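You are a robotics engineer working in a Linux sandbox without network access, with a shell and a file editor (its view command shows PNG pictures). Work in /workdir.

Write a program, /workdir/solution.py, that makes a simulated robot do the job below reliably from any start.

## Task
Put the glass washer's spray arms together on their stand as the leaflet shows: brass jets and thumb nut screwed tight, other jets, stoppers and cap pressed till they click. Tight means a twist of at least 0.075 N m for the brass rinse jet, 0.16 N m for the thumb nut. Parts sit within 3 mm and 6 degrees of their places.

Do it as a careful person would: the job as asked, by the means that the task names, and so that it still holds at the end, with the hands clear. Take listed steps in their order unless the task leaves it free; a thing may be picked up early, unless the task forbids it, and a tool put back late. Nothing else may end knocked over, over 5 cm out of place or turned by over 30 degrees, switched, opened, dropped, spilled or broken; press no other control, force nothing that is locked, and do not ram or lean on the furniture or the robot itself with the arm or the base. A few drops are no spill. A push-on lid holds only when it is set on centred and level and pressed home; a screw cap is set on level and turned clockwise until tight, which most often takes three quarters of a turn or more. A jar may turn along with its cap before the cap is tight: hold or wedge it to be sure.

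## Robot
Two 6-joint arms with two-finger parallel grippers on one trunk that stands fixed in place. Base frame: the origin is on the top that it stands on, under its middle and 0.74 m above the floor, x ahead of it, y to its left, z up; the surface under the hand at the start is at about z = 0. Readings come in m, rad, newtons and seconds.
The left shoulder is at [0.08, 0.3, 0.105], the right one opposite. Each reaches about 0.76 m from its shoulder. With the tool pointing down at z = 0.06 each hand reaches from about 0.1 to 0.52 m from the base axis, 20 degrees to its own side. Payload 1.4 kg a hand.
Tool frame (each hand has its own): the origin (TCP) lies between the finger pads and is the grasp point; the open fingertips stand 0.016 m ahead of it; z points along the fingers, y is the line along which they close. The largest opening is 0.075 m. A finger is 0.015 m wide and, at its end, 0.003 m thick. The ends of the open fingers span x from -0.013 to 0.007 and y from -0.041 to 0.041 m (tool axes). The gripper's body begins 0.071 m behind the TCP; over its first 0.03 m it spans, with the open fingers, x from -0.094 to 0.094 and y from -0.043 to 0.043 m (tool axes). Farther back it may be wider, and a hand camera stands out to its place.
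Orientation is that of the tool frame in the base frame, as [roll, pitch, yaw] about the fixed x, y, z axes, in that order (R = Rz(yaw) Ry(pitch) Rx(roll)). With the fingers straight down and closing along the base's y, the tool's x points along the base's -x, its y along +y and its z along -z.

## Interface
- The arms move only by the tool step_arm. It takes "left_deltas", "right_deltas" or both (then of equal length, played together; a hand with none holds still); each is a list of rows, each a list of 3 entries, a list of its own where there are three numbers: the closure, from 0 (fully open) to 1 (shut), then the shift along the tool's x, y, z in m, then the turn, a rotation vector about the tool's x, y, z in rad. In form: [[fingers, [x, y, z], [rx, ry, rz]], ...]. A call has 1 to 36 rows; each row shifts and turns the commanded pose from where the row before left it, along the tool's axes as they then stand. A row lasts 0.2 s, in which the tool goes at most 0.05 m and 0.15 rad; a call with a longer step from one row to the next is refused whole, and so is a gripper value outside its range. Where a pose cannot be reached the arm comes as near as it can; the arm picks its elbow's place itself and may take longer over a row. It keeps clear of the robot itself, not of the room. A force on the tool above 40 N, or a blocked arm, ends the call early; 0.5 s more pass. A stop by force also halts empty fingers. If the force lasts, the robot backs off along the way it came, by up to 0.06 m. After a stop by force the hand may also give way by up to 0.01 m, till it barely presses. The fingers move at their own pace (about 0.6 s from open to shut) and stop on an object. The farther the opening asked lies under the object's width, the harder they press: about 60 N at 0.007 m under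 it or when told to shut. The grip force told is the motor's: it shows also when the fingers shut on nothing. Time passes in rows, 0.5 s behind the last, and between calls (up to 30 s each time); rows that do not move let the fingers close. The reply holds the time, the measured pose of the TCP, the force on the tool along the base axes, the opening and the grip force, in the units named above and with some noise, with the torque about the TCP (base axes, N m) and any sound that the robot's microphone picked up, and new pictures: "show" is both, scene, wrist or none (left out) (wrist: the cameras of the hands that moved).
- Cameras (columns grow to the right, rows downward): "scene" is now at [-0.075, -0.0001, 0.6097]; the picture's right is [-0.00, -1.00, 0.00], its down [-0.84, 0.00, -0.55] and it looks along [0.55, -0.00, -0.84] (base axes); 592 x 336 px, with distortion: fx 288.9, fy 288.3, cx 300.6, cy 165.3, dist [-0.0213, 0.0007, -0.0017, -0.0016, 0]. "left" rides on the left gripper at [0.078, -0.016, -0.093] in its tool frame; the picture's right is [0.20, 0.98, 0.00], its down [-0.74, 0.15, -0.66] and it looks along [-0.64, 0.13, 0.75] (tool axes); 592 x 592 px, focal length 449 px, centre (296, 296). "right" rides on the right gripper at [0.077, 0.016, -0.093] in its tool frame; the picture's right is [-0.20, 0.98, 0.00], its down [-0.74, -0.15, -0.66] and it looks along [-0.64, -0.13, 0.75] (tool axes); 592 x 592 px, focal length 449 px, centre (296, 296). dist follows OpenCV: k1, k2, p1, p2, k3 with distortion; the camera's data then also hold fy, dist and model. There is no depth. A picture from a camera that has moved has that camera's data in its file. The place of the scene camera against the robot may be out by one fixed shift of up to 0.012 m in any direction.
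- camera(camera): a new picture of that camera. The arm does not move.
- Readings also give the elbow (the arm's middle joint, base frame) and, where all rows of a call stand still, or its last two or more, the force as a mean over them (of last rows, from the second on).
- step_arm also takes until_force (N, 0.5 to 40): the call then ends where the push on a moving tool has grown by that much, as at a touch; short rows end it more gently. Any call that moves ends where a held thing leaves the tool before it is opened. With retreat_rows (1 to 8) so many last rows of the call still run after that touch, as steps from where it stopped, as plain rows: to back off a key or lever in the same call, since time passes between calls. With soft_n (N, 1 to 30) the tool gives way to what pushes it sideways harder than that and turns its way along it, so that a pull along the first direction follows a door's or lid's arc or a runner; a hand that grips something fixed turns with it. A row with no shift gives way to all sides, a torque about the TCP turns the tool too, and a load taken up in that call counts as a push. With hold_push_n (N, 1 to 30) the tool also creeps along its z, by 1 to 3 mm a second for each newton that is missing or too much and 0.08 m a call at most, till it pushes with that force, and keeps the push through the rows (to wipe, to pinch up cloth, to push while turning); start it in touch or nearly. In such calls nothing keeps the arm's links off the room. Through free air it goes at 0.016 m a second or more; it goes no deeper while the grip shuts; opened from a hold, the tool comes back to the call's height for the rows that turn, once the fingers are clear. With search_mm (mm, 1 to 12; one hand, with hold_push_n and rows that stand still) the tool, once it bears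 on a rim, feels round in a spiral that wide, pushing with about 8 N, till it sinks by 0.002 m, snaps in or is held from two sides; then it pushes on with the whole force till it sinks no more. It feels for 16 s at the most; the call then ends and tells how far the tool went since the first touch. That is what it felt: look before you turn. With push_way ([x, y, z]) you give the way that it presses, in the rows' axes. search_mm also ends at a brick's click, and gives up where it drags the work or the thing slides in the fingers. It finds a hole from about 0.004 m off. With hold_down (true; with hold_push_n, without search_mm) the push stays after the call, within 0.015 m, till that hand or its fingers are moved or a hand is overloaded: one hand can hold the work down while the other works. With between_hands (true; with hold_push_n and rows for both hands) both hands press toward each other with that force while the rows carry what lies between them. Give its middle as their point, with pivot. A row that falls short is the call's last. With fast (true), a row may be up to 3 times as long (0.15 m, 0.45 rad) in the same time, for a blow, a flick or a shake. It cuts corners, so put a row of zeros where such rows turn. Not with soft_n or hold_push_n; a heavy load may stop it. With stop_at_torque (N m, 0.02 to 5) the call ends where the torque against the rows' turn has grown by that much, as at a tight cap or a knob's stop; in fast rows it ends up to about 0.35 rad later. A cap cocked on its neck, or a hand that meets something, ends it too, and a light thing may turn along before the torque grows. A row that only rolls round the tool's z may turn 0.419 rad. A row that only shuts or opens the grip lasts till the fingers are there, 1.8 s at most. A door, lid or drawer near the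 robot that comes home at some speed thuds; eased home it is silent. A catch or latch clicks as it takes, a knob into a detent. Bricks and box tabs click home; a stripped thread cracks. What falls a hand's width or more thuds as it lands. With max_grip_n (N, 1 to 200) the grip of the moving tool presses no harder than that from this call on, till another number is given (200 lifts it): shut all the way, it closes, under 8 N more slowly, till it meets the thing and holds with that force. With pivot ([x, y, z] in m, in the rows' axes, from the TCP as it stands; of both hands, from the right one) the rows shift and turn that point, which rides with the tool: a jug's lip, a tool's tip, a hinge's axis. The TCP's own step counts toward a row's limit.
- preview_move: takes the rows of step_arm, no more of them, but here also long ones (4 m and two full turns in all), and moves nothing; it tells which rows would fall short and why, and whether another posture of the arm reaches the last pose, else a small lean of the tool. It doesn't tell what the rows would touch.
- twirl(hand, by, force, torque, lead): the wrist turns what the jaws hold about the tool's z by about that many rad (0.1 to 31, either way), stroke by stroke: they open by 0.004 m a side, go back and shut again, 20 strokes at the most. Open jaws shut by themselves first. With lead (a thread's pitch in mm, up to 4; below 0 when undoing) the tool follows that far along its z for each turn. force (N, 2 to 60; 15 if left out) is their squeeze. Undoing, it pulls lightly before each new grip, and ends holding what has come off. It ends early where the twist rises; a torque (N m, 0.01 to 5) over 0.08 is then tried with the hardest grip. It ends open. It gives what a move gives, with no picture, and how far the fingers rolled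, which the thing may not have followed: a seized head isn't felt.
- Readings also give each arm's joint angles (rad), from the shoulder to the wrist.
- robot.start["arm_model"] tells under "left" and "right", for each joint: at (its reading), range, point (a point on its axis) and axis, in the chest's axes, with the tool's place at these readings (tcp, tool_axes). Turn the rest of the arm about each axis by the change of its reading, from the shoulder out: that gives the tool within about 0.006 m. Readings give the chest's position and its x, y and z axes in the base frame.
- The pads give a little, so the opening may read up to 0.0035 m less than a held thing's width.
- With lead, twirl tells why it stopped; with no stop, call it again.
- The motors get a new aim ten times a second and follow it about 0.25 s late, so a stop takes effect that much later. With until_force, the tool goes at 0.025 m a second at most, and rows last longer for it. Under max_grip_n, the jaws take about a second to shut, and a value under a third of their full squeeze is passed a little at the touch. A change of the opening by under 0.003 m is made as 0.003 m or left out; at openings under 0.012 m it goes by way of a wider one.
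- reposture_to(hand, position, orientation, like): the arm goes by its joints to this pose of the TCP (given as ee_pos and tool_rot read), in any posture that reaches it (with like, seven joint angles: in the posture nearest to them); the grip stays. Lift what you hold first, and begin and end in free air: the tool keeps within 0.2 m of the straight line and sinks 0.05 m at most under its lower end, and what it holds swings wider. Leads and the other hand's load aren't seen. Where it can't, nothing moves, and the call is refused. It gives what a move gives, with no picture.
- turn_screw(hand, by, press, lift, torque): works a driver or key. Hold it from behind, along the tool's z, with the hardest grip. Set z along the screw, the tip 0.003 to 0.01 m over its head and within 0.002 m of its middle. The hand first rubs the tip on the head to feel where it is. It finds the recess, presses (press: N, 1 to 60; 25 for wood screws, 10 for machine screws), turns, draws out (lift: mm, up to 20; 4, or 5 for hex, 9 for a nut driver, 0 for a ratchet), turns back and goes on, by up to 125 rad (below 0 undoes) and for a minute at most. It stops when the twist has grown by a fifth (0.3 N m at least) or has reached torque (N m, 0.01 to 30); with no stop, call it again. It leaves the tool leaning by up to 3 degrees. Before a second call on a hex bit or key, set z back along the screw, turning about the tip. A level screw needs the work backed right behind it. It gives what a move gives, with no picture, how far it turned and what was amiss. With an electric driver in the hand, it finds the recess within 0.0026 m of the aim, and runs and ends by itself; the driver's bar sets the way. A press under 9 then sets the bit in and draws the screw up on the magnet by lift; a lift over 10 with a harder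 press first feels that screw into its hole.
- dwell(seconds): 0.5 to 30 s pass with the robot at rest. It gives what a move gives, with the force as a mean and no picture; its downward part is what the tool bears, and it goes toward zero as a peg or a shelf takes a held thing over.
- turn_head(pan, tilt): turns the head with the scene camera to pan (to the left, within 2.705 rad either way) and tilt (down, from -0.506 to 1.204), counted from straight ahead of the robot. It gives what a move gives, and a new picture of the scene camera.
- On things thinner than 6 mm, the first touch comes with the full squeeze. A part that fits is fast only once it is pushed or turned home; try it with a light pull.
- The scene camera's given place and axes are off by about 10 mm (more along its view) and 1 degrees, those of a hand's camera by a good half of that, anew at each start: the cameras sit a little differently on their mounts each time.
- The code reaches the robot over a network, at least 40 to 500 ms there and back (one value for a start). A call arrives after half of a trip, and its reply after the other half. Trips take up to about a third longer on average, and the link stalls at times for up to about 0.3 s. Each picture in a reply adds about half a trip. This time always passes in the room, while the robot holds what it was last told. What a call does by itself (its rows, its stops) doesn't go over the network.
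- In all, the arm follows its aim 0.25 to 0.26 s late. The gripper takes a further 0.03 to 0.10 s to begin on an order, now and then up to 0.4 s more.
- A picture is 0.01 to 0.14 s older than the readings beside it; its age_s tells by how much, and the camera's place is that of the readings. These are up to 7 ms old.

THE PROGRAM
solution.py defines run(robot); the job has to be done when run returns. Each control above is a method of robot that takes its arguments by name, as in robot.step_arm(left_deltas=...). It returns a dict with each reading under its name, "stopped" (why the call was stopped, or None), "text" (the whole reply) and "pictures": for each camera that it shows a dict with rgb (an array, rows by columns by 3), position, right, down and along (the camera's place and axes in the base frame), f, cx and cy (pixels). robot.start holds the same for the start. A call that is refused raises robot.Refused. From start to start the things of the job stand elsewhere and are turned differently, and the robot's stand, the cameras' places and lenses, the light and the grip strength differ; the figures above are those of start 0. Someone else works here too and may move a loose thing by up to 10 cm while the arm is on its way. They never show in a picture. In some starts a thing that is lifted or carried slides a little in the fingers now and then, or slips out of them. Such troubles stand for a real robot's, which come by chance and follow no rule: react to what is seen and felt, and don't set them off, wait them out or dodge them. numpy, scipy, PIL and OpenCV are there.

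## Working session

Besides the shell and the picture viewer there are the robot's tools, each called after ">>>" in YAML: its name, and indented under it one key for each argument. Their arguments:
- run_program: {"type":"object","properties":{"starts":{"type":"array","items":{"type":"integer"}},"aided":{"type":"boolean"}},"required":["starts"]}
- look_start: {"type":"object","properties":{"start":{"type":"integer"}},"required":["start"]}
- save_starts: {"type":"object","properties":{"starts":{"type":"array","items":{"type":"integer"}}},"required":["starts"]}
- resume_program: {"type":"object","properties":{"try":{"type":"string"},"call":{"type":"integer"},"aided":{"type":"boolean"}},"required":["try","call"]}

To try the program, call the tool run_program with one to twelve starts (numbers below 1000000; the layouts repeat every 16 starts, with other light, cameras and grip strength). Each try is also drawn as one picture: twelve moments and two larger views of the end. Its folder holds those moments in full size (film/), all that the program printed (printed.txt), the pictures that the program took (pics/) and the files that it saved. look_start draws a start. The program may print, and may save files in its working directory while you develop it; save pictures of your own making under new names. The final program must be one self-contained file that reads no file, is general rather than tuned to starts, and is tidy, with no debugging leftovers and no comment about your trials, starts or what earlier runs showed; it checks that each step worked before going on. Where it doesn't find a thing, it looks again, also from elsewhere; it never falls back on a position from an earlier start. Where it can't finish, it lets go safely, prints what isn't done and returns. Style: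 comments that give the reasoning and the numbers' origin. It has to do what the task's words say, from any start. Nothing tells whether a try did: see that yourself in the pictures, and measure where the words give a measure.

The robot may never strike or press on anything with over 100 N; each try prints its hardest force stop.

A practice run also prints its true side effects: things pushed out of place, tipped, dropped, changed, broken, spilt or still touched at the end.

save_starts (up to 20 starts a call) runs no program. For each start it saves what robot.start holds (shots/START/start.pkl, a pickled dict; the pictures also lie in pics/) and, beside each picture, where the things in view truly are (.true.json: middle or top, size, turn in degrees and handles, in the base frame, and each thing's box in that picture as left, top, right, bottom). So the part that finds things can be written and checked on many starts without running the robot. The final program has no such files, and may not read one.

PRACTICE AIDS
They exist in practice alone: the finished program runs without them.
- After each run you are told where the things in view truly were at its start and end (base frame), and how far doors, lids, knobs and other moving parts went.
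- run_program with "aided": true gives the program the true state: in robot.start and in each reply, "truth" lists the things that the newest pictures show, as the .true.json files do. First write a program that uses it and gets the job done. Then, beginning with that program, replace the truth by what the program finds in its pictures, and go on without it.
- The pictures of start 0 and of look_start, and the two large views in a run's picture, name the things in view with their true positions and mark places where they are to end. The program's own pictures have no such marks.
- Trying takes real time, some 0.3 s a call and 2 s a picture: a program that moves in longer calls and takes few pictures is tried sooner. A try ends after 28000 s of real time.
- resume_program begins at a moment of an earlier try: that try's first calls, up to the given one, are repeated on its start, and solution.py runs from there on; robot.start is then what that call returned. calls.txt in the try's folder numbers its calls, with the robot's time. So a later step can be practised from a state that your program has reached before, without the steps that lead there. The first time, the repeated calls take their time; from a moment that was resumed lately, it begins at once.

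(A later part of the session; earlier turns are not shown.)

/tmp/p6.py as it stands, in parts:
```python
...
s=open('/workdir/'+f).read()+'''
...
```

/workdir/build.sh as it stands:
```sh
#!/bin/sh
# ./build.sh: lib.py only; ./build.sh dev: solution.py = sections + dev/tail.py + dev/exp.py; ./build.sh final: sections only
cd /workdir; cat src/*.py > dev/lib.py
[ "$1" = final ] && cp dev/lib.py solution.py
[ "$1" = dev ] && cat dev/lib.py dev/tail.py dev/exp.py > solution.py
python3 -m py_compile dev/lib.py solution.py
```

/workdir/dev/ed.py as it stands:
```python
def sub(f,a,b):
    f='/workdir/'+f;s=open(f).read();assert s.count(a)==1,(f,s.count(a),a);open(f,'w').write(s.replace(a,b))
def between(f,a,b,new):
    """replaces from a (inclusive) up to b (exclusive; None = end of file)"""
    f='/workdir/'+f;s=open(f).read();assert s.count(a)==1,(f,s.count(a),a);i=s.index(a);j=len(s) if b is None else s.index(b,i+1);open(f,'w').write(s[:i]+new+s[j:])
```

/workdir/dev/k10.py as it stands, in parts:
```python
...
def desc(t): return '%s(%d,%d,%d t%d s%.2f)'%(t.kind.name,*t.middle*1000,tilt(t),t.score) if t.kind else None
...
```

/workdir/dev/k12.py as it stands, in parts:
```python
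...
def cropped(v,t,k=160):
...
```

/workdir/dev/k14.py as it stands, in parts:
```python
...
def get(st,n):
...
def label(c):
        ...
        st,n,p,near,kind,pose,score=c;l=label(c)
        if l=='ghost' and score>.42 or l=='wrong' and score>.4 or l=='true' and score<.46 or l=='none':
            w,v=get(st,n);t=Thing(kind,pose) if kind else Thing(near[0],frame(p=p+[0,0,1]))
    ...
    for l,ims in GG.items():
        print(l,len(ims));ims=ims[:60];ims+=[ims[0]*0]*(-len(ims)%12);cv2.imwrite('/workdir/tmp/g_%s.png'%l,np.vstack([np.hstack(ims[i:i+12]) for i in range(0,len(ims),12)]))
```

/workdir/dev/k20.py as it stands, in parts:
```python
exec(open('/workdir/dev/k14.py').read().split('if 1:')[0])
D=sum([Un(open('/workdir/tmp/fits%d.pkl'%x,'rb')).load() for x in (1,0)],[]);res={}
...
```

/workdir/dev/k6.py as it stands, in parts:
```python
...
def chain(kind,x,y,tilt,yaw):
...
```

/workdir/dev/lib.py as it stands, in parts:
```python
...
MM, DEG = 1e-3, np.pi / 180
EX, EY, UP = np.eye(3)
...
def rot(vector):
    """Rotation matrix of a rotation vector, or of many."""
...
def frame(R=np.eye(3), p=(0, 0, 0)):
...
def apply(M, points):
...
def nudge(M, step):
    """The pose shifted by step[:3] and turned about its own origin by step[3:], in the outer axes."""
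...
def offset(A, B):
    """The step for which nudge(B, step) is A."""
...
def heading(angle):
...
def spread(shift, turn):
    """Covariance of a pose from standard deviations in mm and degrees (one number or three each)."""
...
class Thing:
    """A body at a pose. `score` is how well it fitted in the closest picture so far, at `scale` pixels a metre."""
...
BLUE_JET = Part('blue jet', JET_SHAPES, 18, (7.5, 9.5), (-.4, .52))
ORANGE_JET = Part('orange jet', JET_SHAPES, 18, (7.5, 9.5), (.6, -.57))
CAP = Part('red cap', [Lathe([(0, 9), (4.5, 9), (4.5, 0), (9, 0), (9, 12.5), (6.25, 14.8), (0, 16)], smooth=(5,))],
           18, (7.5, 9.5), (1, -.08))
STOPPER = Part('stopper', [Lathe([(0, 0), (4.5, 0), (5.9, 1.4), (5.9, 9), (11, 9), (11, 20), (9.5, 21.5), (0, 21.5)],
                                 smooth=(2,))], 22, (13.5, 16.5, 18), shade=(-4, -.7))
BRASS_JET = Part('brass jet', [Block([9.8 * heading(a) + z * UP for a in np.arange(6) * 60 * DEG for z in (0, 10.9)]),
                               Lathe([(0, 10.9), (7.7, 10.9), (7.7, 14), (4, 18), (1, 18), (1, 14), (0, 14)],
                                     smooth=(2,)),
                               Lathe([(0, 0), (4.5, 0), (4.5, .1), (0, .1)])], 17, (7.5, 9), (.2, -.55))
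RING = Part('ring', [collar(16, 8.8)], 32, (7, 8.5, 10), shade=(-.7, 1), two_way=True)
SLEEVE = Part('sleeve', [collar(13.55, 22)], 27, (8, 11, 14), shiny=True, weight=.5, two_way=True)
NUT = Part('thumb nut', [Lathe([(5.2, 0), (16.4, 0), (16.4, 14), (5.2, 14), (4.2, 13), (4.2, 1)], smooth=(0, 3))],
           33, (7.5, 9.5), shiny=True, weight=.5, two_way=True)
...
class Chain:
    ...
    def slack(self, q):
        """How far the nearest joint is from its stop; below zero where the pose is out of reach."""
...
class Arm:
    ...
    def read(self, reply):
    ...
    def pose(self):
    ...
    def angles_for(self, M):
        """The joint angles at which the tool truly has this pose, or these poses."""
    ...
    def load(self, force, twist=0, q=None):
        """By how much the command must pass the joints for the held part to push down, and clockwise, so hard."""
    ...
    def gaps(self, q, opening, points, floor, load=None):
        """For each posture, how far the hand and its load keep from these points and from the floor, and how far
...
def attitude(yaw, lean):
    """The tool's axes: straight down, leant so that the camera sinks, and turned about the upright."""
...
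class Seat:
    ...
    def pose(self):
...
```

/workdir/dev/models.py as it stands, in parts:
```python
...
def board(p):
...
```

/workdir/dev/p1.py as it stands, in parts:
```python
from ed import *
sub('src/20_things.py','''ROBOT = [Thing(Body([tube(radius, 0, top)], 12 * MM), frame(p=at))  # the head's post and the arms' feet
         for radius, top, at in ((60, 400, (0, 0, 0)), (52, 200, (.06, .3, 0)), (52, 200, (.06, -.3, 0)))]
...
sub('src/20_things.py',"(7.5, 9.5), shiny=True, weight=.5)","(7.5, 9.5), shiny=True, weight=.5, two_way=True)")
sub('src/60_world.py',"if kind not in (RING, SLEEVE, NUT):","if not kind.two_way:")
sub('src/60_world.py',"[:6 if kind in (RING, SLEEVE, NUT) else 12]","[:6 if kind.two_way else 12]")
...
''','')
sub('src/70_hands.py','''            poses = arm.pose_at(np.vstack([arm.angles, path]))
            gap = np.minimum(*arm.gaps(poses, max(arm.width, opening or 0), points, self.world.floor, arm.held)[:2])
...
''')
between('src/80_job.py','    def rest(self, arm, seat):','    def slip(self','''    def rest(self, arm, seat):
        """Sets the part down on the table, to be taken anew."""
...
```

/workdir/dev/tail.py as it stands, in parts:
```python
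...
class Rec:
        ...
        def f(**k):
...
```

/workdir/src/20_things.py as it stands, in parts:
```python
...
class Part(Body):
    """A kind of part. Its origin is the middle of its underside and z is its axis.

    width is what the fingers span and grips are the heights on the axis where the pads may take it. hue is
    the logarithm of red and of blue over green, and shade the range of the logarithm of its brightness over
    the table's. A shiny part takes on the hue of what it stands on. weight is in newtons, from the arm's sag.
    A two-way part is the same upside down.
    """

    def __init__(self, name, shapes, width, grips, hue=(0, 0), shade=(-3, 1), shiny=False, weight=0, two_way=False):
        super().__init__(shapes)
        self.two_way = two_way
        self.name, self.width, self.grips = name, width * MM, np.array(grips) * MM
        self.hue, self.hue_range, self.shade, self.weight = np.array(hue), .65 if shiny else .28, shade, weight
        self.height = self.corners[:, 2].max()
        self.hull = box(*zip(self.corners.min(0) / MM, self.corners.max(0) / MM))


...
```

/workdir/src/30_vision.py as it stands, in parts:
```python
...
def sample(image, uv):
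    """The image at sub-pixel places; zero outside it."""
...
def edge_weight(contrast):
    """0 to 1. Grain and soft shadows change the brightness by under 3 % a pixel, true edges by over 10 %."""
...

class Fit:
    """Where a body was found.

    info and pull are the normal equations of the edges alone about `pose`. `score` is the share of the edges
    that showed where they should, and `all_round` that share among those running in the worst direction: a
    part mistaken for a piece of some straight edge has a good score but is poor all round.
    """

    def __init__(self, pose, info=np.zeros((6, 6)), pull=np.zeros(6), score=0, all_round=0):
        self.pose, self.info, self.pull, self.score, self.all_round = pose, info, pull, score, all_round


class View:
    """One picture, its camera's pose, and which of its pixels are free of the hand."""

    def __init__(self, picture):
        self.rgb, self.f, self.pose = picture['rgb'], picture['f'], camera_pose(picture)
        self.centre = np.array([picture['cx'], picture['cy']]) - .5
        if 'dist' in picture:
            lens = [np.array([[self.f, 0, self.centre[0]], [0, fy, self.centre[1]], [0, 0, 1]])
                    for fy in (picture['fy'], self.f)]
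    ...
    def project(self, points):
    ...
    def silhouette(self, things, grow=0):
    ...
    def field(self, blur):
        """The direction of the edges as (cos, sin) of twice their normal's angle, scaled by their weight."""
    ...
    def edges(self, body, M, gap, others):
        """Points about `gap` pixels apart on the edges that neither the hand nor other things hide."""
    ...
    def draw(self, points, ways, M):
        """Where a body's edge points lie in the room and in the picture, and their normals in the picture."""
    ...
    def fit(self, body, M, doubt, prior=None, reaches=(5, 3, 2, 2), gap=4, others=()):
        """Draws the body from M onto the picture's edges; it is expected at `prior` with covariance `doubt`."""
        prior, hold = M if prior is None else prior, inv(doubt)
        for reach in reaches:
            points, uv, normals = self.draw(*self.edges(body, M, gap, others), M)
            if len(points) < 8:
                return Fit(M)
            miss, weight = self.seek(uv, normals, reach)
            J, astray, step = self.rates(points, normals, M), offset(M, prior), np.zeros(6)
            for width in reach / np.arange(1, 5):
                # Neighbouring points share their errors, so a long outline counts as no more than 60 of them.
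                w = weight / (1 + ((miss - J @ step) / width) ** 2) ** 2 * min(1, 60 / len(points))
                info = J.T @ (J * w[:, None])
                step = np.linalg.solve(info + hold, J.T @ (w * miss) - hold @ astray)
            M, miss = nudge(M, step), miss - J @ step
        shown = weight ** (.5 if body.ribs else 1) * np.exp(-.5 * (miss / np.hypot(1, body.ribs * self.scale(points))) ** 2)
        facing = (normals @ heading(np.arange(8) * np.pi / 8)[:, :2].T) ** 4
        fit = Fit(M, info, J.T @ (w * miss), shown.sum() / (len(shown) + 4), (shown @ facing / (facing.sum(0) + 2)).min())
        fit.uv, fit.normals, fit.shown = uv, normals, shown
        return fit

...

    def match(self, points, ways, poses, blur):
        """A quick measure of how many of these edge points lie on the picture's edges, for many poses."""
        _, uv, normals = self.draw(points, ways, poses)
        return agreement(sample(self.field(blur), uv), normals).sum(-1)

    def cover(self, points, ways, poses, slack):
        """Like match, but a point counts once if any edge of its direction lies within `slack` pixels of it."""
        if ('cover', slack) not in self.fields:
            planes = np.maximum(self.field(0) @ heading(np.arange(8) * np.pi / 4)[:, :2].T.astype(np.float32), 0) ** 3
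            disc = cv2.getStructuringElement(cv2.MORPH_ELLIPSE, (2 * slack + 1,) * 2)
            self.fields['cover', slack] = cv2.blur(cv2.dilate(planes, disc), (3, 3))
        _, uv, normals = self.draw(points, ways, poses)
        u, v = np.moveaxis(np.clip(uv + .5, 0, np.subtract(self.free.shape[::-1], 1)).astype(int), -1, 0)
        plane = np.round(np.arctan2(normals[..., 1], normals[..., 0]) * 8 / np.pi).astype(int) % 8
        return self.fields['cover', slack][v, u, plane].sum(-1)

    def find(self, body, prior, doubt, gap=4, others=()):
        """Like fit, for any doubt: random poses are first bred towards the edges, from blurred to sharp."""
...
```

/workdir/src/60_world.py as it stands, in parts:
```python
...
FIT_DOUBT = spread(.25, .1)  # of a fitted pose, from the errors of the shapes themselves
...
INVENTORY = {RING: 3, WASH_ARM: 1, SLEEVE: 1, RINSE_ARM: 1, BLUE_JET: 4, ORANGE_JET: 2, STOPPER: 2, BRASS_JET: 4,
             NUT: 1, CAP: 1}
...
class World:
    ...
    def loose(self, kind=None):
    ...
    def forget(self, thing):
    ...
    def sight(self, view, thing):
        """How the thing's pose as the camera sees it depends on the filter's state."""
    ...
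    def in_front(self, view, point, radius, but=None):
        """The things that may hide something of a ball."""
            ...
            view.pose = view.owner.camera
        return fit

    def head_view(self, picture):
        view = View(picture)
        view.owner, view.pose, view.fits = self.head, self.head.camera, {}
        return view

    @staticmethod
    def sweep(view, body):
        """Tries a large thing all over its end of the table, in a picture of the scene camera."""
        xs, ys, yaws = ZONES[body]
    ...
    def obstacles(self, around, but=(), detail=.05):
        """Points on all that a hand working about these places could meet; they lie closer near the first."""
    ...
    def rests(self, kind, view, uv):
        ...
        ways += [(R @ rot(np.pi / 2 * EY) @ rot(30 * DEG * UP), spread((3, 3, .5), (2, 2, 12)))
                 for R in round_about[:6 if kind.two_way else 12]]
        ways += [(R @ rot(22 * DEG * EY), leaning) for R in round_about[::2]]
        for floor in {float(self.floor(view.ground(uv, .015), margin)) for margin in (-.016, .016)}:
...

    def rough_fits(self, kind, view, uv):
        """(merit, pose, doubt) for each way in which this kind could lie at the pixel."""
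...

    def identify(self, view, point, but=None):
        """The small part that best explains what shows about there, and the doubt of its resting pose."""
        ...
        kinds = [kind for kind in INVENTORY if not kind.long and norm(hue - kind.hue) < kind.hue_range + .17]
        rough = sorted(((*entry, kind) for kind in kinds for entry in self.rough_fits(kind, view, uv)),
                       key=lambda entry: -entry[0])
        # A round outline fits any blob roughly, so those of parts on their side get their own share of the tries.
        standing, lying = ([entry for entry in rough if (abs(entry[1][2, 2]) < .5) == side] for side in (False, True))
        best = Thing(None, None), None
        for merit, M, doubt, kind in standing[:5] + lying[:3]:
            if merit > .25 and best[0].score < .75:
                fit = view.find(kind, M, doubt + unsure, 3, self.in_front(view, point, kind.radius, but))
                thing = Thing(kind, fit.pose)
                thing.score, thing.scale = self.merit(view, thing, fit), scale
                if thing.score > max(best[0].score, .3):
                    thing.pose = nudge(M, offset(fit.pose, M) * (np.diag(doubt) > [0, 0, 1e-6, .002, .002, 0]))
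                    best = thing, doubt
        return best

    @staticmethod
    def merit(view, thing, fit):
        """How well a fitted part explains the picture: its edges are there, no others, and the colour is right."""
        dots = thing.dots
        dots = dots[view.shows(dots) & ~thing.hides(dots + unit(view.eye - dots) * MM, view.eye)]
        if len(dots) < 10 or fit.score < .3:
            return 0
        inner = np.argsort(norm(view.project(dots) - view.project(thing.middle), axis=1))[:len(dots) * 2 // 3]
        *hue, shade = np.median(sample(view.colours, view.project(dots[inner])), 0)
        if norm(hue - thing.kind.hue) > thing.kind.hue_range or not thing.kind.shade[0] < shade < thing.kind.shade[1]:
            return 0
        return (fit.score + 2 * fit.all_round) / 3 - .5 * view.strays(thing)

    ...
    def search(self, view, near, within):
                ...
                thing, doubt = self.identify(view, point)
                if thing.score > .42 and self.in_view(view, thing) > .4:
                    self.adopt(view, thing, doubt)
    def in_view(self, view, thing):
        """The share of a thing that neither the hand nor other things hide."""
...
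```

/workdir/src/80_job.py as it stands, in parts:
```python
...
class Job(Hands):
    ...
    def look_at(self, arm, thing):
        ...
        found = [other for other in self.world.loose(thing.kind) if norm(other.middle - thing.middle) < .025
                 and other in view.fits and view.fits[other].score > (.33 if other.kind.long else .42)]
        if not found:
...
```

```bash
cd /workdir/dev; python3 - <<'E'
from ed import *
between('src/30_vision.py',"class Fit:","class View:",'''class Fit:
    """Where a body was found.

    info and pull are the normal equations of the edges alone about `pose`. `shown` tells for each point of the
    outline how well an edge showed there, and `normals` are the outline's normals, pointing outwards.
    """

    def __init__(self, pose, info=np.zeros((6, 6)), pull=np.zeros(6), shown=np.zeros(0), normals=np.zeros((0, 2))):
        self.pose, self.info, self.pull = pose, info, pull
        facing = normals @ heading(np.arange(16) * np.pi / 8)[:, :2].T
        both, one = facing ** 4, np.maximum(facing, 0) ** 4
        # The share of the outline that showed: in all, of what runs in the worst direction, and on the worst side.
        # What is mistaken for a piece of a straight edge is poor all round, and for a corner, isn't closed.
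        self.score = shown.sum() / (len(shown) + 4)
        self.all_round = (shown @ both / (both.sum(0) + 2)).min()
        self.closed = ((shown @ one + .8 * self.score) / (one.sum(0) + 2)).min()


''')
between('src/30_vision.py',"        facing = (normals @ heading(np.arange(8)","    def match(self",'''        outwards = np.sign(((uv - self.project(apply(M, body.middle))) * normals).sum(1, keepdims=True))
        return Fit(M, info, J.T @ (w * miss), shown, normals * outwards)

    @functools.cached_property
    def sharp_edges(self):
        """The weight of the edges that a blur flattens, which it doesn't do to shading and highlights."""
        fine, coarse = (np.sqrt(sum(cv2.Sobel(image, cv2.CV_32F, *d) ** 2 for d in ((1, 0), (0, 1))).sum(2)) / 8
                        for image in (self.smooth, cv2.GaussianBlur(self.smooth, (0, 0), 2.5)))
        return edge_weight(1.5 * np.maximum(fine - coarse, 0) / (self.smooth.mean(2) + 25)) * self.free

    def strays(self, thing):
        """The length of the edges inside a thing's outline that it doesn't explain, over that of its own."""
        own = self.draw(*self.edges(thing.kind, thing.pose, 1.5, ()), thing.pose)[1]
        inside = np.argwhere(self.silhouette([thing]))[::3, ::-1]
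        if not len(own) or not len(inside):
            return 1
        inside = inside[cKDTree(own).query(inside)[0] > 2.5 + 2 * thing.kind.ribs * self.scale(thing.middle)]
        return (self.sharp_edges[inside[:, 1], inside[:, 0]] ** 2).sum() / (1.5 * len(own))

''')
sub('src/60_world.py',"return (fit.score + 2 * fit.all_round) / 3 - .5 * view.strays(thing)","return .28 * (fit.score + fit.all_round + 2 * fit.closed) - .4 * view.strays(thing)")
between('src/60_world.py',"    def identify(self","    @staticmethod\n    def merit",'''    def identify(self, view, point, known=None):
        """The small part that best explains what shows about there, and the doubt of its resting pose.

        If a part is known to be there, many more of the ways in which it could lie are followed up.
        """
        uv, scale = view.project(point), view.scale(point)
        hue = np.median(sample(view.colours, uv + np.mgrid[-2:3, -2:3].T * 2.5 * MM * scale), (0, 1))[:2]
        H = self.sight(view, Thing(None, frame(p=point)))
        unsure = H @ self.cover @ H.T * np.outer(*[[0, 0, 1, 1, 1, 0]] * 2) + FIT_DOUBT + spread((0, 0, 1.5), 0)
        kinds = [kind for kind in INVENTORY if not kind.long and norm(hue - kind.hue) < kind.hue_range + .17]
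        rough = sorted(((merit + .1 * kind.hue.any(), M, doubt, kind) for kind in kinds
                        for merit, M, doubt in self.rough_fits(kind, view, uv)), key=lambda entry: -entry[0])
        # A round outline fits any blob roughly, so those of parts on their side get their own share of the tries.
        standing, lying = ([entry for entry in rough if (abs(entry[1][2, 2]) < .5) == side] for side in (False, True))
        more = [entry for entry in standing[5:] + lying[3:] if known and entry[3] is known.kind]
        best = Thing(None, None), None
        for merit, M, doubt, kind in standing[:5] + lying[:3] + sorted(more, key=lambda entry: -entry[0])[:14]:
            if (merit > .2 or known) and best[0].score < .75:
                fit = view.find(kind, M, doubt + unsure, 3, self.in_front(view, point, kind.radius, known))
                thing = Thing(kind, fit.pose)
                thing.score, thing.scale = self.merit(view, thing, fit), scale
                if thing.score > max(best[0].score, .28) and abs(fit.pose[2, 2] - M[2, 2]) < .25:
                    thing.pose = nudge(M, offset(fit.pose, M) * (np.diag(doubt) > [0, 0, 1e-6, .002, .002, 0]))
                    best = thing, doubt
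        return best

''')
sub('src/60_world.py',"for R in round_about[:6 if kind.two_way else 12]]","for R in round_about[:0 if kind is RING else 6 if kind.two_way else 12]]")
sub('src/70_hands.py' if 0 else 'src/80_job.py',"(.33 if other.kind.long else .42)","(.33 if other.kind.long or other.kind is SLEEVE else .42)")
E
cd ..; ./build.sh; cd dev; (time (python3 k12.py A 4 5 & python3 k12.py B 8 9 ; wait)) 2>&1 | tail -8; python3 k14.py && cd ../tmp && python3 -c "
import cv2,numpy as np
cv2.imwrite('m1.png',np.vstack([cv2.imread('g_%s.png'%l) for l in ('ghost','wrong','true','none')]))"
```

```text
8 26 51.206911453
4 44 71.631364973
9 53 117.093393789
5 78 127.121318587

real	2m8.945s
user	3m59.615s
sys	0m4.876s
Counter({'true': 78, 'ghost': 29, 'none': 23, 'wrong': 1})
ghost 11
wrong 1
true 5
none 22
```

View /workdir/tmp/m1.png

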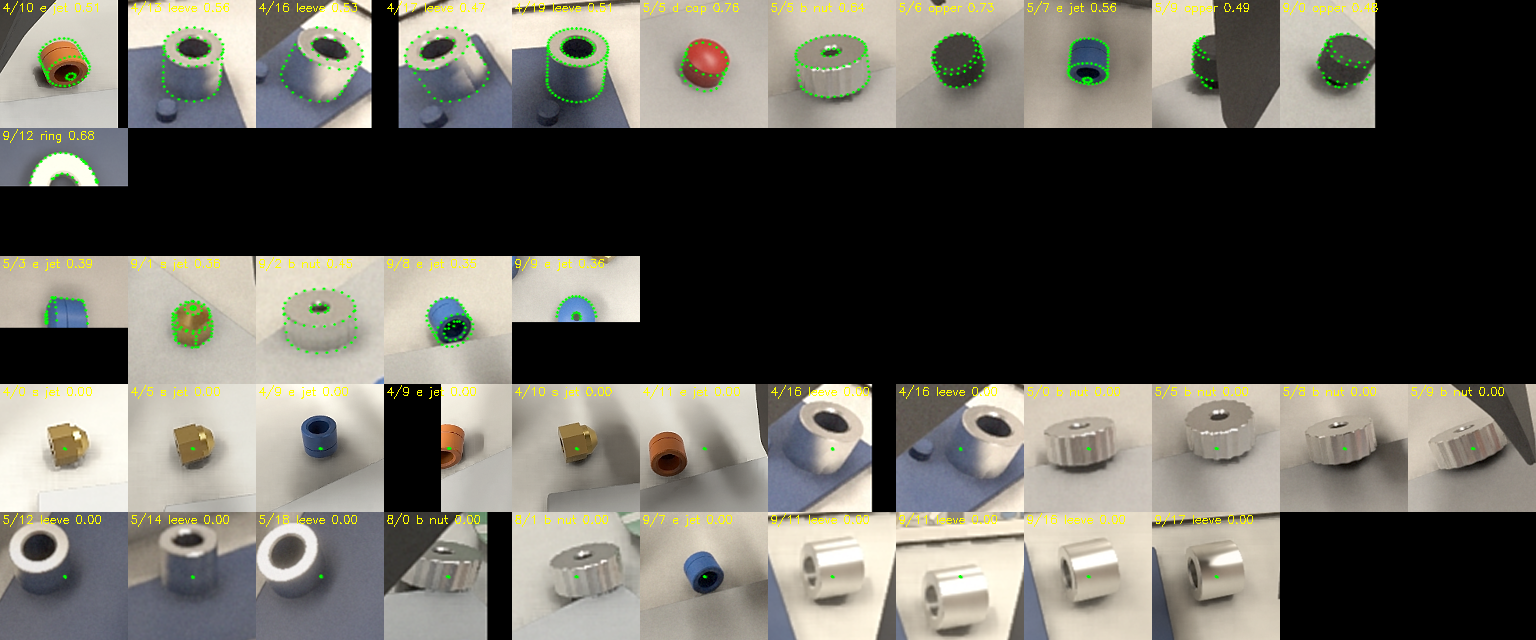

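```bash
cd /workdir/dev; python3 - <<'E'
from ed import *
sub('src/30_vision.py',"""            planes = np.maximum(self.field(0) @ heading(np.arange(8) * np.pi / 4)[:, :2].T.astype(np.float32), 0) ** 3
""","""            planes = np.maximum(self.field(0) @ heading(np.arange(8) * np.pi / 4)[:, :2].T.astype(np.float32), 0) ** 3
            planes /= (self.field(0) ** 2).sum(2, keepdims=True) + .01
""")
sub('src/60_world.py',"ways += [(R @ rot(22 * DEG * EY), leaning) for R in round_about[::2]]","ways += [(rot(yaw * 45 * DEG * UP) @ rot(24 * DEG * EY), leaning) for yaw in range(8)]")
E
cd ..; ./build.sh; cd dev; cat > k21.py <<'E'
exec(open('/workdir/dev/k14.py').read().split('if 1:')[0])
S=[(4,0,BRASS_JET),(4,5,BRASS_JET),(4,10,BRASS_JET),(4,9,BLUE_JET),(5,0,NUT),(5,5,NUT),(5,8,NUT),(5,9,NUT),(8,0,NUT),(8,1,NUT),(9,7,BLUE_JET),(9,11,SLEEVE),(9,16,SLEEVE),(9,17,SLEEVE)]
ims=[]
for st,n,kind in S:
    c=[c for c in C if c[:2]==(st,n) and c[3] and c[3][0] is kind and label(c)=='none'][0];w,v=get(st,n);p=c[2];t0=time.time()
    a=w.identify(v,p)[0];t1=time.time();b=w.identify(v,p,Thing(kind,frame(p=p)))[0];t2=time.time()
    unsure=w.cover*np.outer(*[[0,0,1,1,1,0]]*2)+FIT_DOUBT+spread((0,0,1.5),0)
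    R=sorted(w.rough_fits(kind,v,v.project(p)),key=lambda e:-e[0]);F=[(v.find(kind,M,d+unsure,3),i,m) for i,(m,M,d) in enumerate(R)];f,i,m=max(F,key=lambda e:e[0].score-.003*e[1]);t=Thing(kind,f.pose)
    print(st,n,a.kind and desc(a),b.kind and desc(b),'%.1f %.1fs'%(t1-t0,t2-t1),'| #%d %.2f (top %.2f)'%(i,m,R[0][0]),desc(t),'%.2f %.2f %.2f str %.2f merit %.2f'%(f.score,f.all_round,f.closed,v.strays(t),w.merit(v,t,f)));ims.append(cropped(v,t,220))
cv2.imwrite('/workdir/tmp/m1.png',np.vstack([np.hstack(ims[:7]),np.hstack(ims[7:])]))
E
python3 k21.py
```

```text
4 0 None brass jet(510,-285,8 t89 s0.39) 0.8 0.9s | #0 0.32 (top 0.32) brass jet(510,-285,8 t89 s0.00) 0.52 0.42 0.24 str 0.03 merit 0.39
4 5 None brass jet(515,-289,8 t89 s0.35) 0.6 1.2s | #2 0.46 (top 0.49) brass jet(514,-289,8 t89 s0.00) 0.46 0.37 0.23 str 0.05 merit 0.34
4 10 None brass jet(515,-290,8 t89 s0.47) 1.1 1.3s | #4 0.32 (top 0.38) brass jet(515,-290,8 t89 s0.00) 0.55 0.50 0.33 str 0.05 merit 0.46
4 9 blue jet(510,-475,10 t1 s0.52) blue jet(510,-475,10 t1 s0.52) 1.0 1.5s | #6 0.35 (top 0.41) blue jet(510,-475,10 t1 s0.00) 0.67 0.58 0.50 str 0.28 merit 0.52
5 0 None thumb nut(486,-331,15 t23 s0.49) 0.7 0.9s | #9 0.21 (top 0.23) thumb nut(486,-331,15 t23 s0.00) 0.66 0.52 0.42 str 0.18 merit 0.49
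5 5 None thumb nut(484,-338,17 t26 s0.58) 0.8 1.4s | #9 0.22 (top 0.28) thumb nut(484,-338,17 t26 s0.00) 0.66 0.55 0.48 str 0.06 merit 0.58
5 8 None None 1.1 1.9s | #7 0.25 (top 0.32) thumb nut(463,-340,3 t43 s0.00) 0.45 0.10 0.06 str 0.05 merit 0.17
5 9 None thumb nut(455,-345,22 t34 s0.31) 0.9 1.7s | #5 0.23 (top 0.31) thumb nut(455,-345,22 t34 s0.00) 0.67 0.59 0.27 str 0.48 merit 0.31
8 0 None None 0.6 0.9s | #10 0.13 (top 0.17) thumb nut(485,-552,12 t33 s0.00) 0.63 0.39 0.25 str 0.44 merit 0.25
8 1 thumb nut(484,-562,15 t18 s0.45) thumb nut(484,-562,15 t18 s0.45) 0.7 1.0s | #2 0.22 (top 0.24) thumb nut(484,-562,15 t18 s0.00) 0.63 0.48 0.35 str 0.13 merit 0.45
9 7 None None 0.9 1.6s | #0 0.60 (top 0.60) blue jet(504,-296,6 t90 s0.00) 0.52 0.42 0.18 str 0.29 merit 0.25
9 11 None None 0.6 1.0s | #0 0.28 (top 0.28) sleeve(459,116,15 t89 s0.00) 0.38 0.31 0.23 str 0.20 merit 0.24
9 16 None sleeve(456,121,13 t89 s0.32) 0.7 0.8s | #8 0.33 (top 0.48) sleeve(456,121,13 t90 s0.00) 0.48 0.39 0.30 str 0.24 merit 0.32
9 17 None None 0.9 1.7s | #9 0.25 (top 0.43) sleeve(456,121,13 t91 s0.00) 0.30 0.25 0.09 str 0.28 merit 0.09
```

View /workdir/tmp/m1.png

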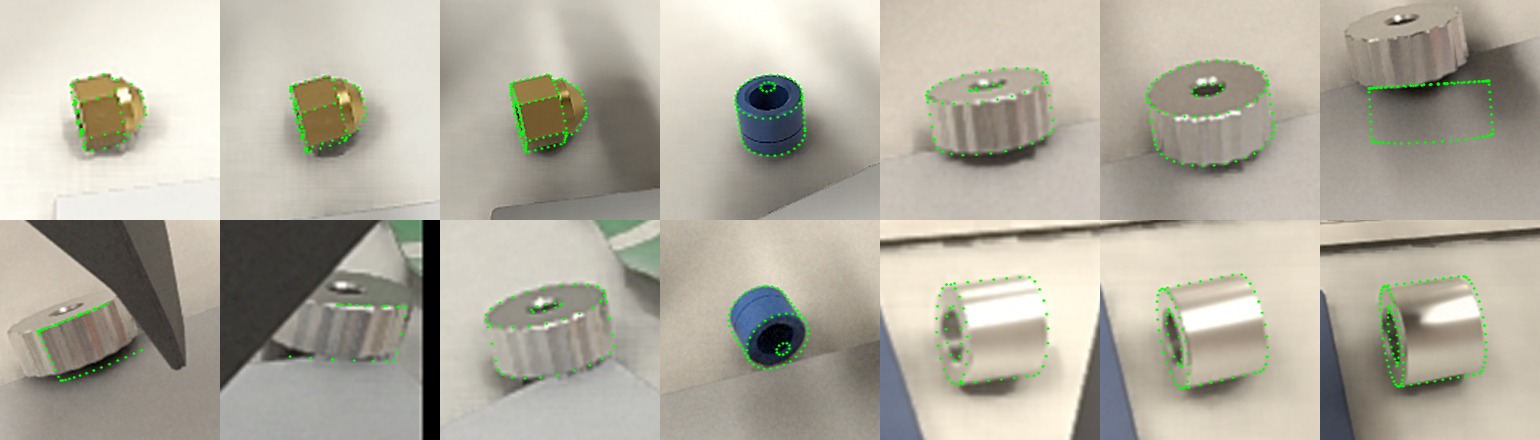

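```bash
cd /workdir/dev; python3 - <<'E'
from ed import *
sub('src/20_things.py',"self.hue, self.hue_range, self.shade, self.weight = np.array(hue), .65 if shiny else .28, shade, weight",
"self.hue, self.hue_range = (np.array([-.15, .2]), .5) if shiny else (np.array(hue), .28)\n        self.shade, self.weight = shade, weight")
sub('src/20_things.py',"A shiny part takes on the hue of what it stands on.","A shiny part is grey, or takes on the blue of its board.")
between('src/60_world.py',"        rough = sorted(((merit + .1","    @staticmethod\n    def merit",'''        rough = sorted(((*entry, kind) for kind in kinds for entry in self.rough_fits(kind, view, uv)),
                       key=lambda entry: -entry[0])
        others = self.in_front(view, point, NUT.radius, known)

        def refined(M, doubt, kind):
            fit = view.find(kind, M, doubt + unsure, 3, others)
            thing = Thing(kind, fit.pose)
            thing.score, thing.scale = self.merit(view, thing, fit) * (abs(fit.pose[2, 2] - M[2, 2]) < .25), scale
            thing.pose = nudge(M, offset(fit.pose, M) * (np.diag(doubt) > [0, 0, 1e-6, .002, .002, 0]))
            return thing, doubt

        # A round outline fits any blob roughly, so those of parts on their side get their own share of the tries.
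        standing, lying = ([entry for entry in rough if (abs(entry[1][2, 2]) < .5) == side] for side in (False, True))
        more = [entry for entry in standing[5:] + lying[3:] if known and entry[3] is known.kind]
        best = Thing(None, None), None
        for merit, *entry in standing[:5] + lying[:3] + sorted(more, key=lambda entry: -entry[0])[:14]:
            if (merit > .2 or known) and best[0].score < .75:
                best = max(best, refined(*entry), key=lambda pair: pair[0].score)
        thing, doubt = best
        if thing.kind and not thing.kind.two_way:  # upside down it has nearly the same outline
            over = thing.pose @ frame(rot(np.pi * EY), 2 * thing.kind.middle)
            best = max(best, refined(over, doubt, thing.kind), key=lambda pair: pair[0].score)
        return best if best[0].score > .27 else (Thing(None, None), None)

''')
sub('src/60_world.py',"if thing.score > .42 and self.in_view","if thing.score > .35 and self.in_view")
E
cd ..; ./build.sh; cd dev; python3 k21.py | cut -d'|' -f1;  (time (python3 k12.py A 2 3 4 5 & python3 k12.py B 8 9 14 15; wait)) 2>&1 | tail -4; sed -i "s/l=='ghost' and score>.42 or l=='wrong' and score>.4 or l=='true' and score<.46 or l=='none'/l=='ghost' and score<.5 or l=='wrong'/; s/ims=ims\[:60\];/ims=ims[:60] or [np.zeros((128,128,3),np.uint8)];/" k14.py;  python3 k14.py && cd ../tmp && python3 -c "
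import cv2,numpy as np
cv2.imwrite('m1.png',np.vstack([cv2.imread('g_%s.png'%l) for l in ('ghost','wrong')]))"
```

```text
4 0 None brass jet(510,-285,8 t89 s0.39) 0.9 0.7s 
4 5 None brass jet(515,-289,8 t89 s0.35) 0.5 0.8s 
4 10 None brass jet(515,-290,8 t89 s0.47) 0.7 1.3s 
4 9 blue jet(510,-475,6 t176 s0.58) blue jet(510,-475,6 t176 s0.58) 0.9 1.3s 
5 0 None thumb nut(486,-331,15 t23 s0.49) 0.7 0.9s 
5 5 None thumb nut(484,-338,17 t26 s0.58) 1.2 1.5s 
5 8 None None 1.0 1.6s 
5 9 None thumb nut(455,-345,22 t34 s0.31) 0.9 1.3s 
8 0 None None 0.5 0.7s 
8 1 thumb nut(484,-562,15 t18 s0.45) thumb nut(484,-562,15 t18 s0.45) 0.6 0.8s 
9 7 blue jet(507,-295,8 t90 s0.31) blue jet(507,-295,8 t90 s0.31) 0.8 1.1s 
9 11 None None 0.5 0.8s 
9 16 None sleeve(456,121,13 t89 s0.32) 0.6 0.8s 
9 17 None None 0.6 1.1s 

real	5m48.825s
user	11m20.475s
sys	0m5.397s
Counter({'true': 162, 'ghost': 89, 'none': 45, 'wrong': 7})
ghost 67
wrong 7
true 0
none 0
```

View /workdir/tmp/m1.png

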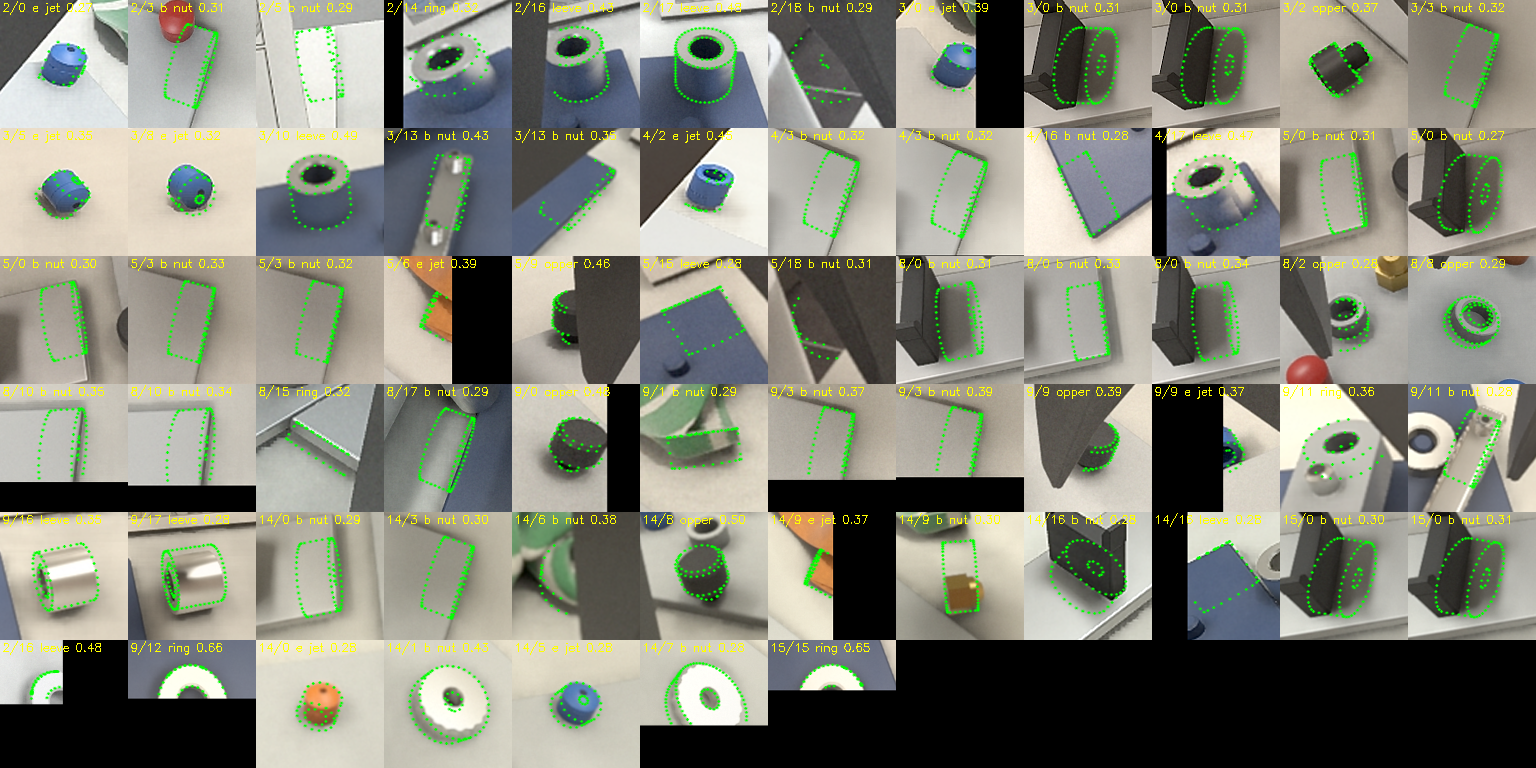

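```bash
cd /workdir/dev; cat > k22.py <<'E'
exec(open('/workdir/dev/k14.py').read().split('if 1:')[0])
for st,n,kind in [(4,0,BRASS_JET),(4,10,BRASS_JET),(5,5,NUT),(5,0,NUT),(9,16,SLEEVE)]:
    c=[c for c in C if c[:2]==(st,n) and c[3] and c[3][0] is kind][0];w,v=get(st,n);p=c[2];uv=v.project(p)
    hue=np.median(sample(v.colours, uv + np.mgrid[-2:3, -2:3].T * 2.5 * MM * v.scale(p)), (0, 1))[:2]
    unsure=w.cover*np.outer(*[[0,0,1,1,1,0]]*2)+FIT_DOUBT+spread((0,0,1.5),0)
    R=sorted([(*e,k) for k in INVENTORY if not k.long and norm(hue-k.hue)<k.hue_range+.17 for e in w.rough_fits(k,v,uv)],key=lambda e:-e[0]);o=[]
    for m,M,d,k in R[:14]:
        f=v.find(k,M,d+unsure,3);o.append('%s t%d y%d %.2f>%.2f'%(k.name[:3],np.degrees(np.arccos(M[2,2])),np.degrees(np.arctan2(M[1,2],M[0,2])),m,w.merit(v,Thing(k,f.pose),f)))
    print(st,n,hue,' | '.join(o))
E
python3 k22.py
```

```text
4 0 [ 0.25 -0.67] ora t89 y180 0.41>0.00 | ora t89 y-100 0.36>0.00 | ora t180 y0 0.35>0.00 | ora t89 y160 0.34>0.00 | ora t89 y-110 0.33>0.00 | bra t89 y-100 0.32>0.39 | ora t89 y89 0.31>0.00 | ora t89 y-9 0.31>0.00 | ora t89 y109 0.31>0.00 | bra t89 y170 0.30>0.00 | ora t89 y70 0.30>0.00 | ora t89 y-160 0.30>0.00 | bra t89 y89 0.30>0.00 | ora t89 y-20 0.29>0.00
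4 10 [ 0.29 -0.71] bra t89 y-170 0.38>0.00 | ora t89 y-170 0.38>0.00 | ora t89 y160 0.35>0.00 | ora t89 y89 0.35>0.00 | ora t89 y-90 0.34>0.00 | bra t89 y99 0.34>0.00 | bra t89 y160 0.33>0.00 | bra t89 y-160 0.33>0.00 | ora t0 y0 0.33>0.00 | ora t89 y-59 0.33>0.00 | bra t89 y-80 0.32>0.46 | ora t89 y-149 0.32>0.00 | ora t89 y109 0.32>0.00 | bra t179 y19 0.32>0.00
5 5 [ 0. -0.] sto t23 y180 0.38>0.00 | sto t23 y180 0.37>0.00 | sto t23 y135 0.35>0.00 | sto t23 y135 0.34>0.00 | sto t23 y-135 0.33>0.00 | sto t23 y-135 0.33>0.00 | sto t23 y0 0.32>0.00 | sto t23 y0 0.32>0.00 | sto t23 y-90 0.31>0.00 | sto t23 y-90 0.31>0.00 | sto t89 y-49 0.31>0.00 | sto t0 y0 0.31>0.00 | sto t89 y-30 0.31>0.00 | sto t89 y9 0.30>0.00
5 0 [ 0.06 -0.04] sto t23 y180 0.32>0.00 | rin t23 y135 0.31>0.00 | sto t23 y135 0.31>0.00 | sto t23 y180 0.30>0.00 | sto t23 y135 0.29>0.00 | sto t89 y-9 0.28>0.00 | sto t89 y-9 0.28>0.00 | sto t23 y0 0.27>0.00 | sto t89 y-59 0.27>0.00 | rin t23 y135 0.27>0.00 | rin t23 y-135 0.27>0.00 | sto t89 y-90 0.26>0.00 | sto t89 y-100 0.26>0.00 | sto t89 y-59 0.26>0.00
9 16 [ 0.03 -0.03] sle t89 y89 0.48>0.17 | sle t89 y-9 0.44>0.00 | sle t23 y0 0.43>0.13 | sle t23 y45 0.42>0.17 | sto t23 y180 0.41>0.00 | sle t23 y180 0.40>0.00 | sto t89 y89 0.40>0.00 | sto t23 y45 0.39>0.00 | rin t23 y135 0.39>0.00 | sto t23 y0 0.39>0.00 | sle t23 y135 0.38>0.11 | thu t23 y180 0.38>0.00 | thu t89 y89 0.38>0.09 | sle t0 y0 0.38>0.00
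```

```bash
cd /workdir/dev; python3 - <<'E'
from ed import *
sub('src/60_world.py',"round_about[:0 if kind is RING else 6 if kind.two_way else 12]]","round_about[:0 if kind in (RING, NUT) else 6 if kind.two_way else 12]]")
sub('src/60_world.py',"""        hue = np.median(sample(view.colours, uv + np.mgrid[-2:3, -2:3].T * 2.5 * MM * scale), (0, 1))[:2]
""","""        *hue, shade = np.median(sample(view.colours, uv + np.mgrid[-2:3, -2:3].T * 2.5 * MM * scale), (0, 1))
""")
sub('src/60_world.py',"""        kinds = [kind for kind in INVENTORY if not kind.long and norm(hue - kind.hue) < kind.hue_range + .17]
""","""        coloured = min((BLUE_JET, ORANGE_JET, CAP, BRASS_JET), key=lambda kind: norm(hue - kind.hue))
        kinds = [kind for kind in (coloured, STOPPER, RING, SLEEVE, NUT)
                 if norm(hue - kind.hue) < kind.hue_range + .17 and shade < kind.shade[1] + .15]
""")
sub('src/60_world.py',"if thing.score > .35 and self.in_view(view, thing) > .4:","if thing.score > .3 and self.in_view(view, thing) > .6:")
E
cd ..; ./build.sh; cd dev; python3 k21.py | cut -d'|' -f1; cat > k23.py <<'E'
# what the keep-out model allows near the right arm's foot: shut fingertips at a point, any attitude
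exec(open('/workdir/dev/h1.py').read())
job=load('/workdir/runs/027_start3/ck_188_stopper.pkl');w=job.world;P=job.planner
for t in w.loose(): w.forget(t)
def best(p,opening):
  for arm in job.arms:
    o=[]
    A=np.array(list(itertools.product(range(0,360,15),range(-60,61,10),range(-50,51,10))))*DEG
    R=attitude(A[:,0],A[:,1])@rot(np.outer(A[:,2],EX));M=frame(R,p-R@np.array([1.5,0,14])*MM);q=arm.angles_for(M);ok=arm.chain.slack(q)>.04
    if not ok.any(): print(arm.hand,'none');continue
    gap,h,_=arm.gaps(q[ok],opening,w.obstacles(p),w.floor);gap[h<0]=-1;i=np.argsort(-gap)[:4]
    print((p*1000).round(),arm.hand,ok.sum(),' '.join('%.1f%s'%(gap[k]*1000,(A[ok][k]/DEG).round().astype(int)) for k in i))
for p in [(114,-320,6),(114,-338,6),(114,-356,6),(114,-338,22),(120,-338,22),(124,-338,6),(139,-305,6),(126,-322,6)]: best(np.array(p)*MM,0)
E
python3 k23.py
```

```text
4 0 brass jet(510,-285,8 t89 s0.39) brass jet(510,-285,8 t89 s0.39) 0.9 1.1s 
4 5 brass jet(514,-289,8 t89 s0.34) brass jet(515,-289,8 t89 s0.35) 0.8 0.9s 
4 10 None brass jet(515,-290,8 t89 s0.47) 0.8 1.2s 
[ 114. -320.    6.] right 2142 6.9[255   0  40] 6.8[255  20  40] 6.6[255  10  40] 6.5[255  10  50]
[ 114. -320.    6.] left 461 -0.9[315  10  50] -4.0[315  20  50] -7.2[300  30  50] -7.5[345 -10  40]
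[ 114. -338.    6.] right 2144 11.3[255   0  40] 11.1[255  10  40] 10.9[255  20  40] 9.7[255 -10  40]
[ 114. -338.    6.] left 395 -6.2[345 -10  40] -6.7[345   0  50] -7.3[300  30  50] -7.6[315  20  50]
[ 114. -356.    6.] right 2160 13.8[270 -10  30] 12.3[285 -10  30] 11.6[285   0  40] 10.8[255 -10  40]
[ 114. -356.    6.] left 319 -7.5[345   0  50] -8.8[345  10  50] -9.0[330   0  50] -10.4[330  10  50]
[ 114. -338.   22.] right 2115 11.1[240  20  40] 9.8[255  20  40] 9.7[255  30  40] 9.1[240  10  40]
[ 114. -338.   22.] left 376 -5.5[315  20  50] -5.8[300  30  50] -6.1[285  50  40] -6.4[270  50  30]
[ 120. -338.   22.] right 2136 15.0[240  20  40] 13.9[255  20  40] 13.8[240  10  40] 13.7[255  30  40]
[ 120. -338.   22.] left 373 -2.9[300  30  50] -3.5[285  50  40] -3.6[270  50  30] -4.4[315  20  50]
[ 124. -338.    6.] right 2174 14.0[285 -20  20] 12.5[270 -10  30] 12.1[ 30   0 -40] 11.9[ 45  10 -40]
[ 124. -338.    6.] left 387 -5.9[315  20  50] -7.0[ 0  0 50] -8.1[345   0  50] -8.8[345  10  40]
[ 139. -305.    6.] right 2211 15.5[285  30  40] 15.4[ 75  30 -40] 14.4[270   0  30] 14.3[300  20  50]
[ 139. -305.    6.] left 520 11.7[300  30  50] 9.7[315  10  50] 7.6[285  40  30] 4.7[330  10  50]
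[ 126. -322.    6.] right 2174 13.5[255  10  40] 11.7[255  20  40] 11.0[255   0  40] 10.5[240  20  40]
[ 126. -322.    6.] left 456 3.5[315  10  50] 1.9[300  30  50] -3.0[315  20  50] -4.0[315  20  40]Traceback (most recent call last):
  File "/workdir/dev/k21.py", line 5, in <module>
    c=[c for c in C if c[:2]==(st,n) and c[3] and c[3][0] is kind and label(c)=='none'][0];w,v=get(st,n);p=c[2];t0=time.time()
      ~~~~~~~~~~~~~~~~~~~~~~~~~~~~~~~~~~~~~~~~~~~~~~~~~~~~~~~~~~~~~~~~~~~~~~~~~~~~~~~~~^^^
IndexError: list index out of range
```

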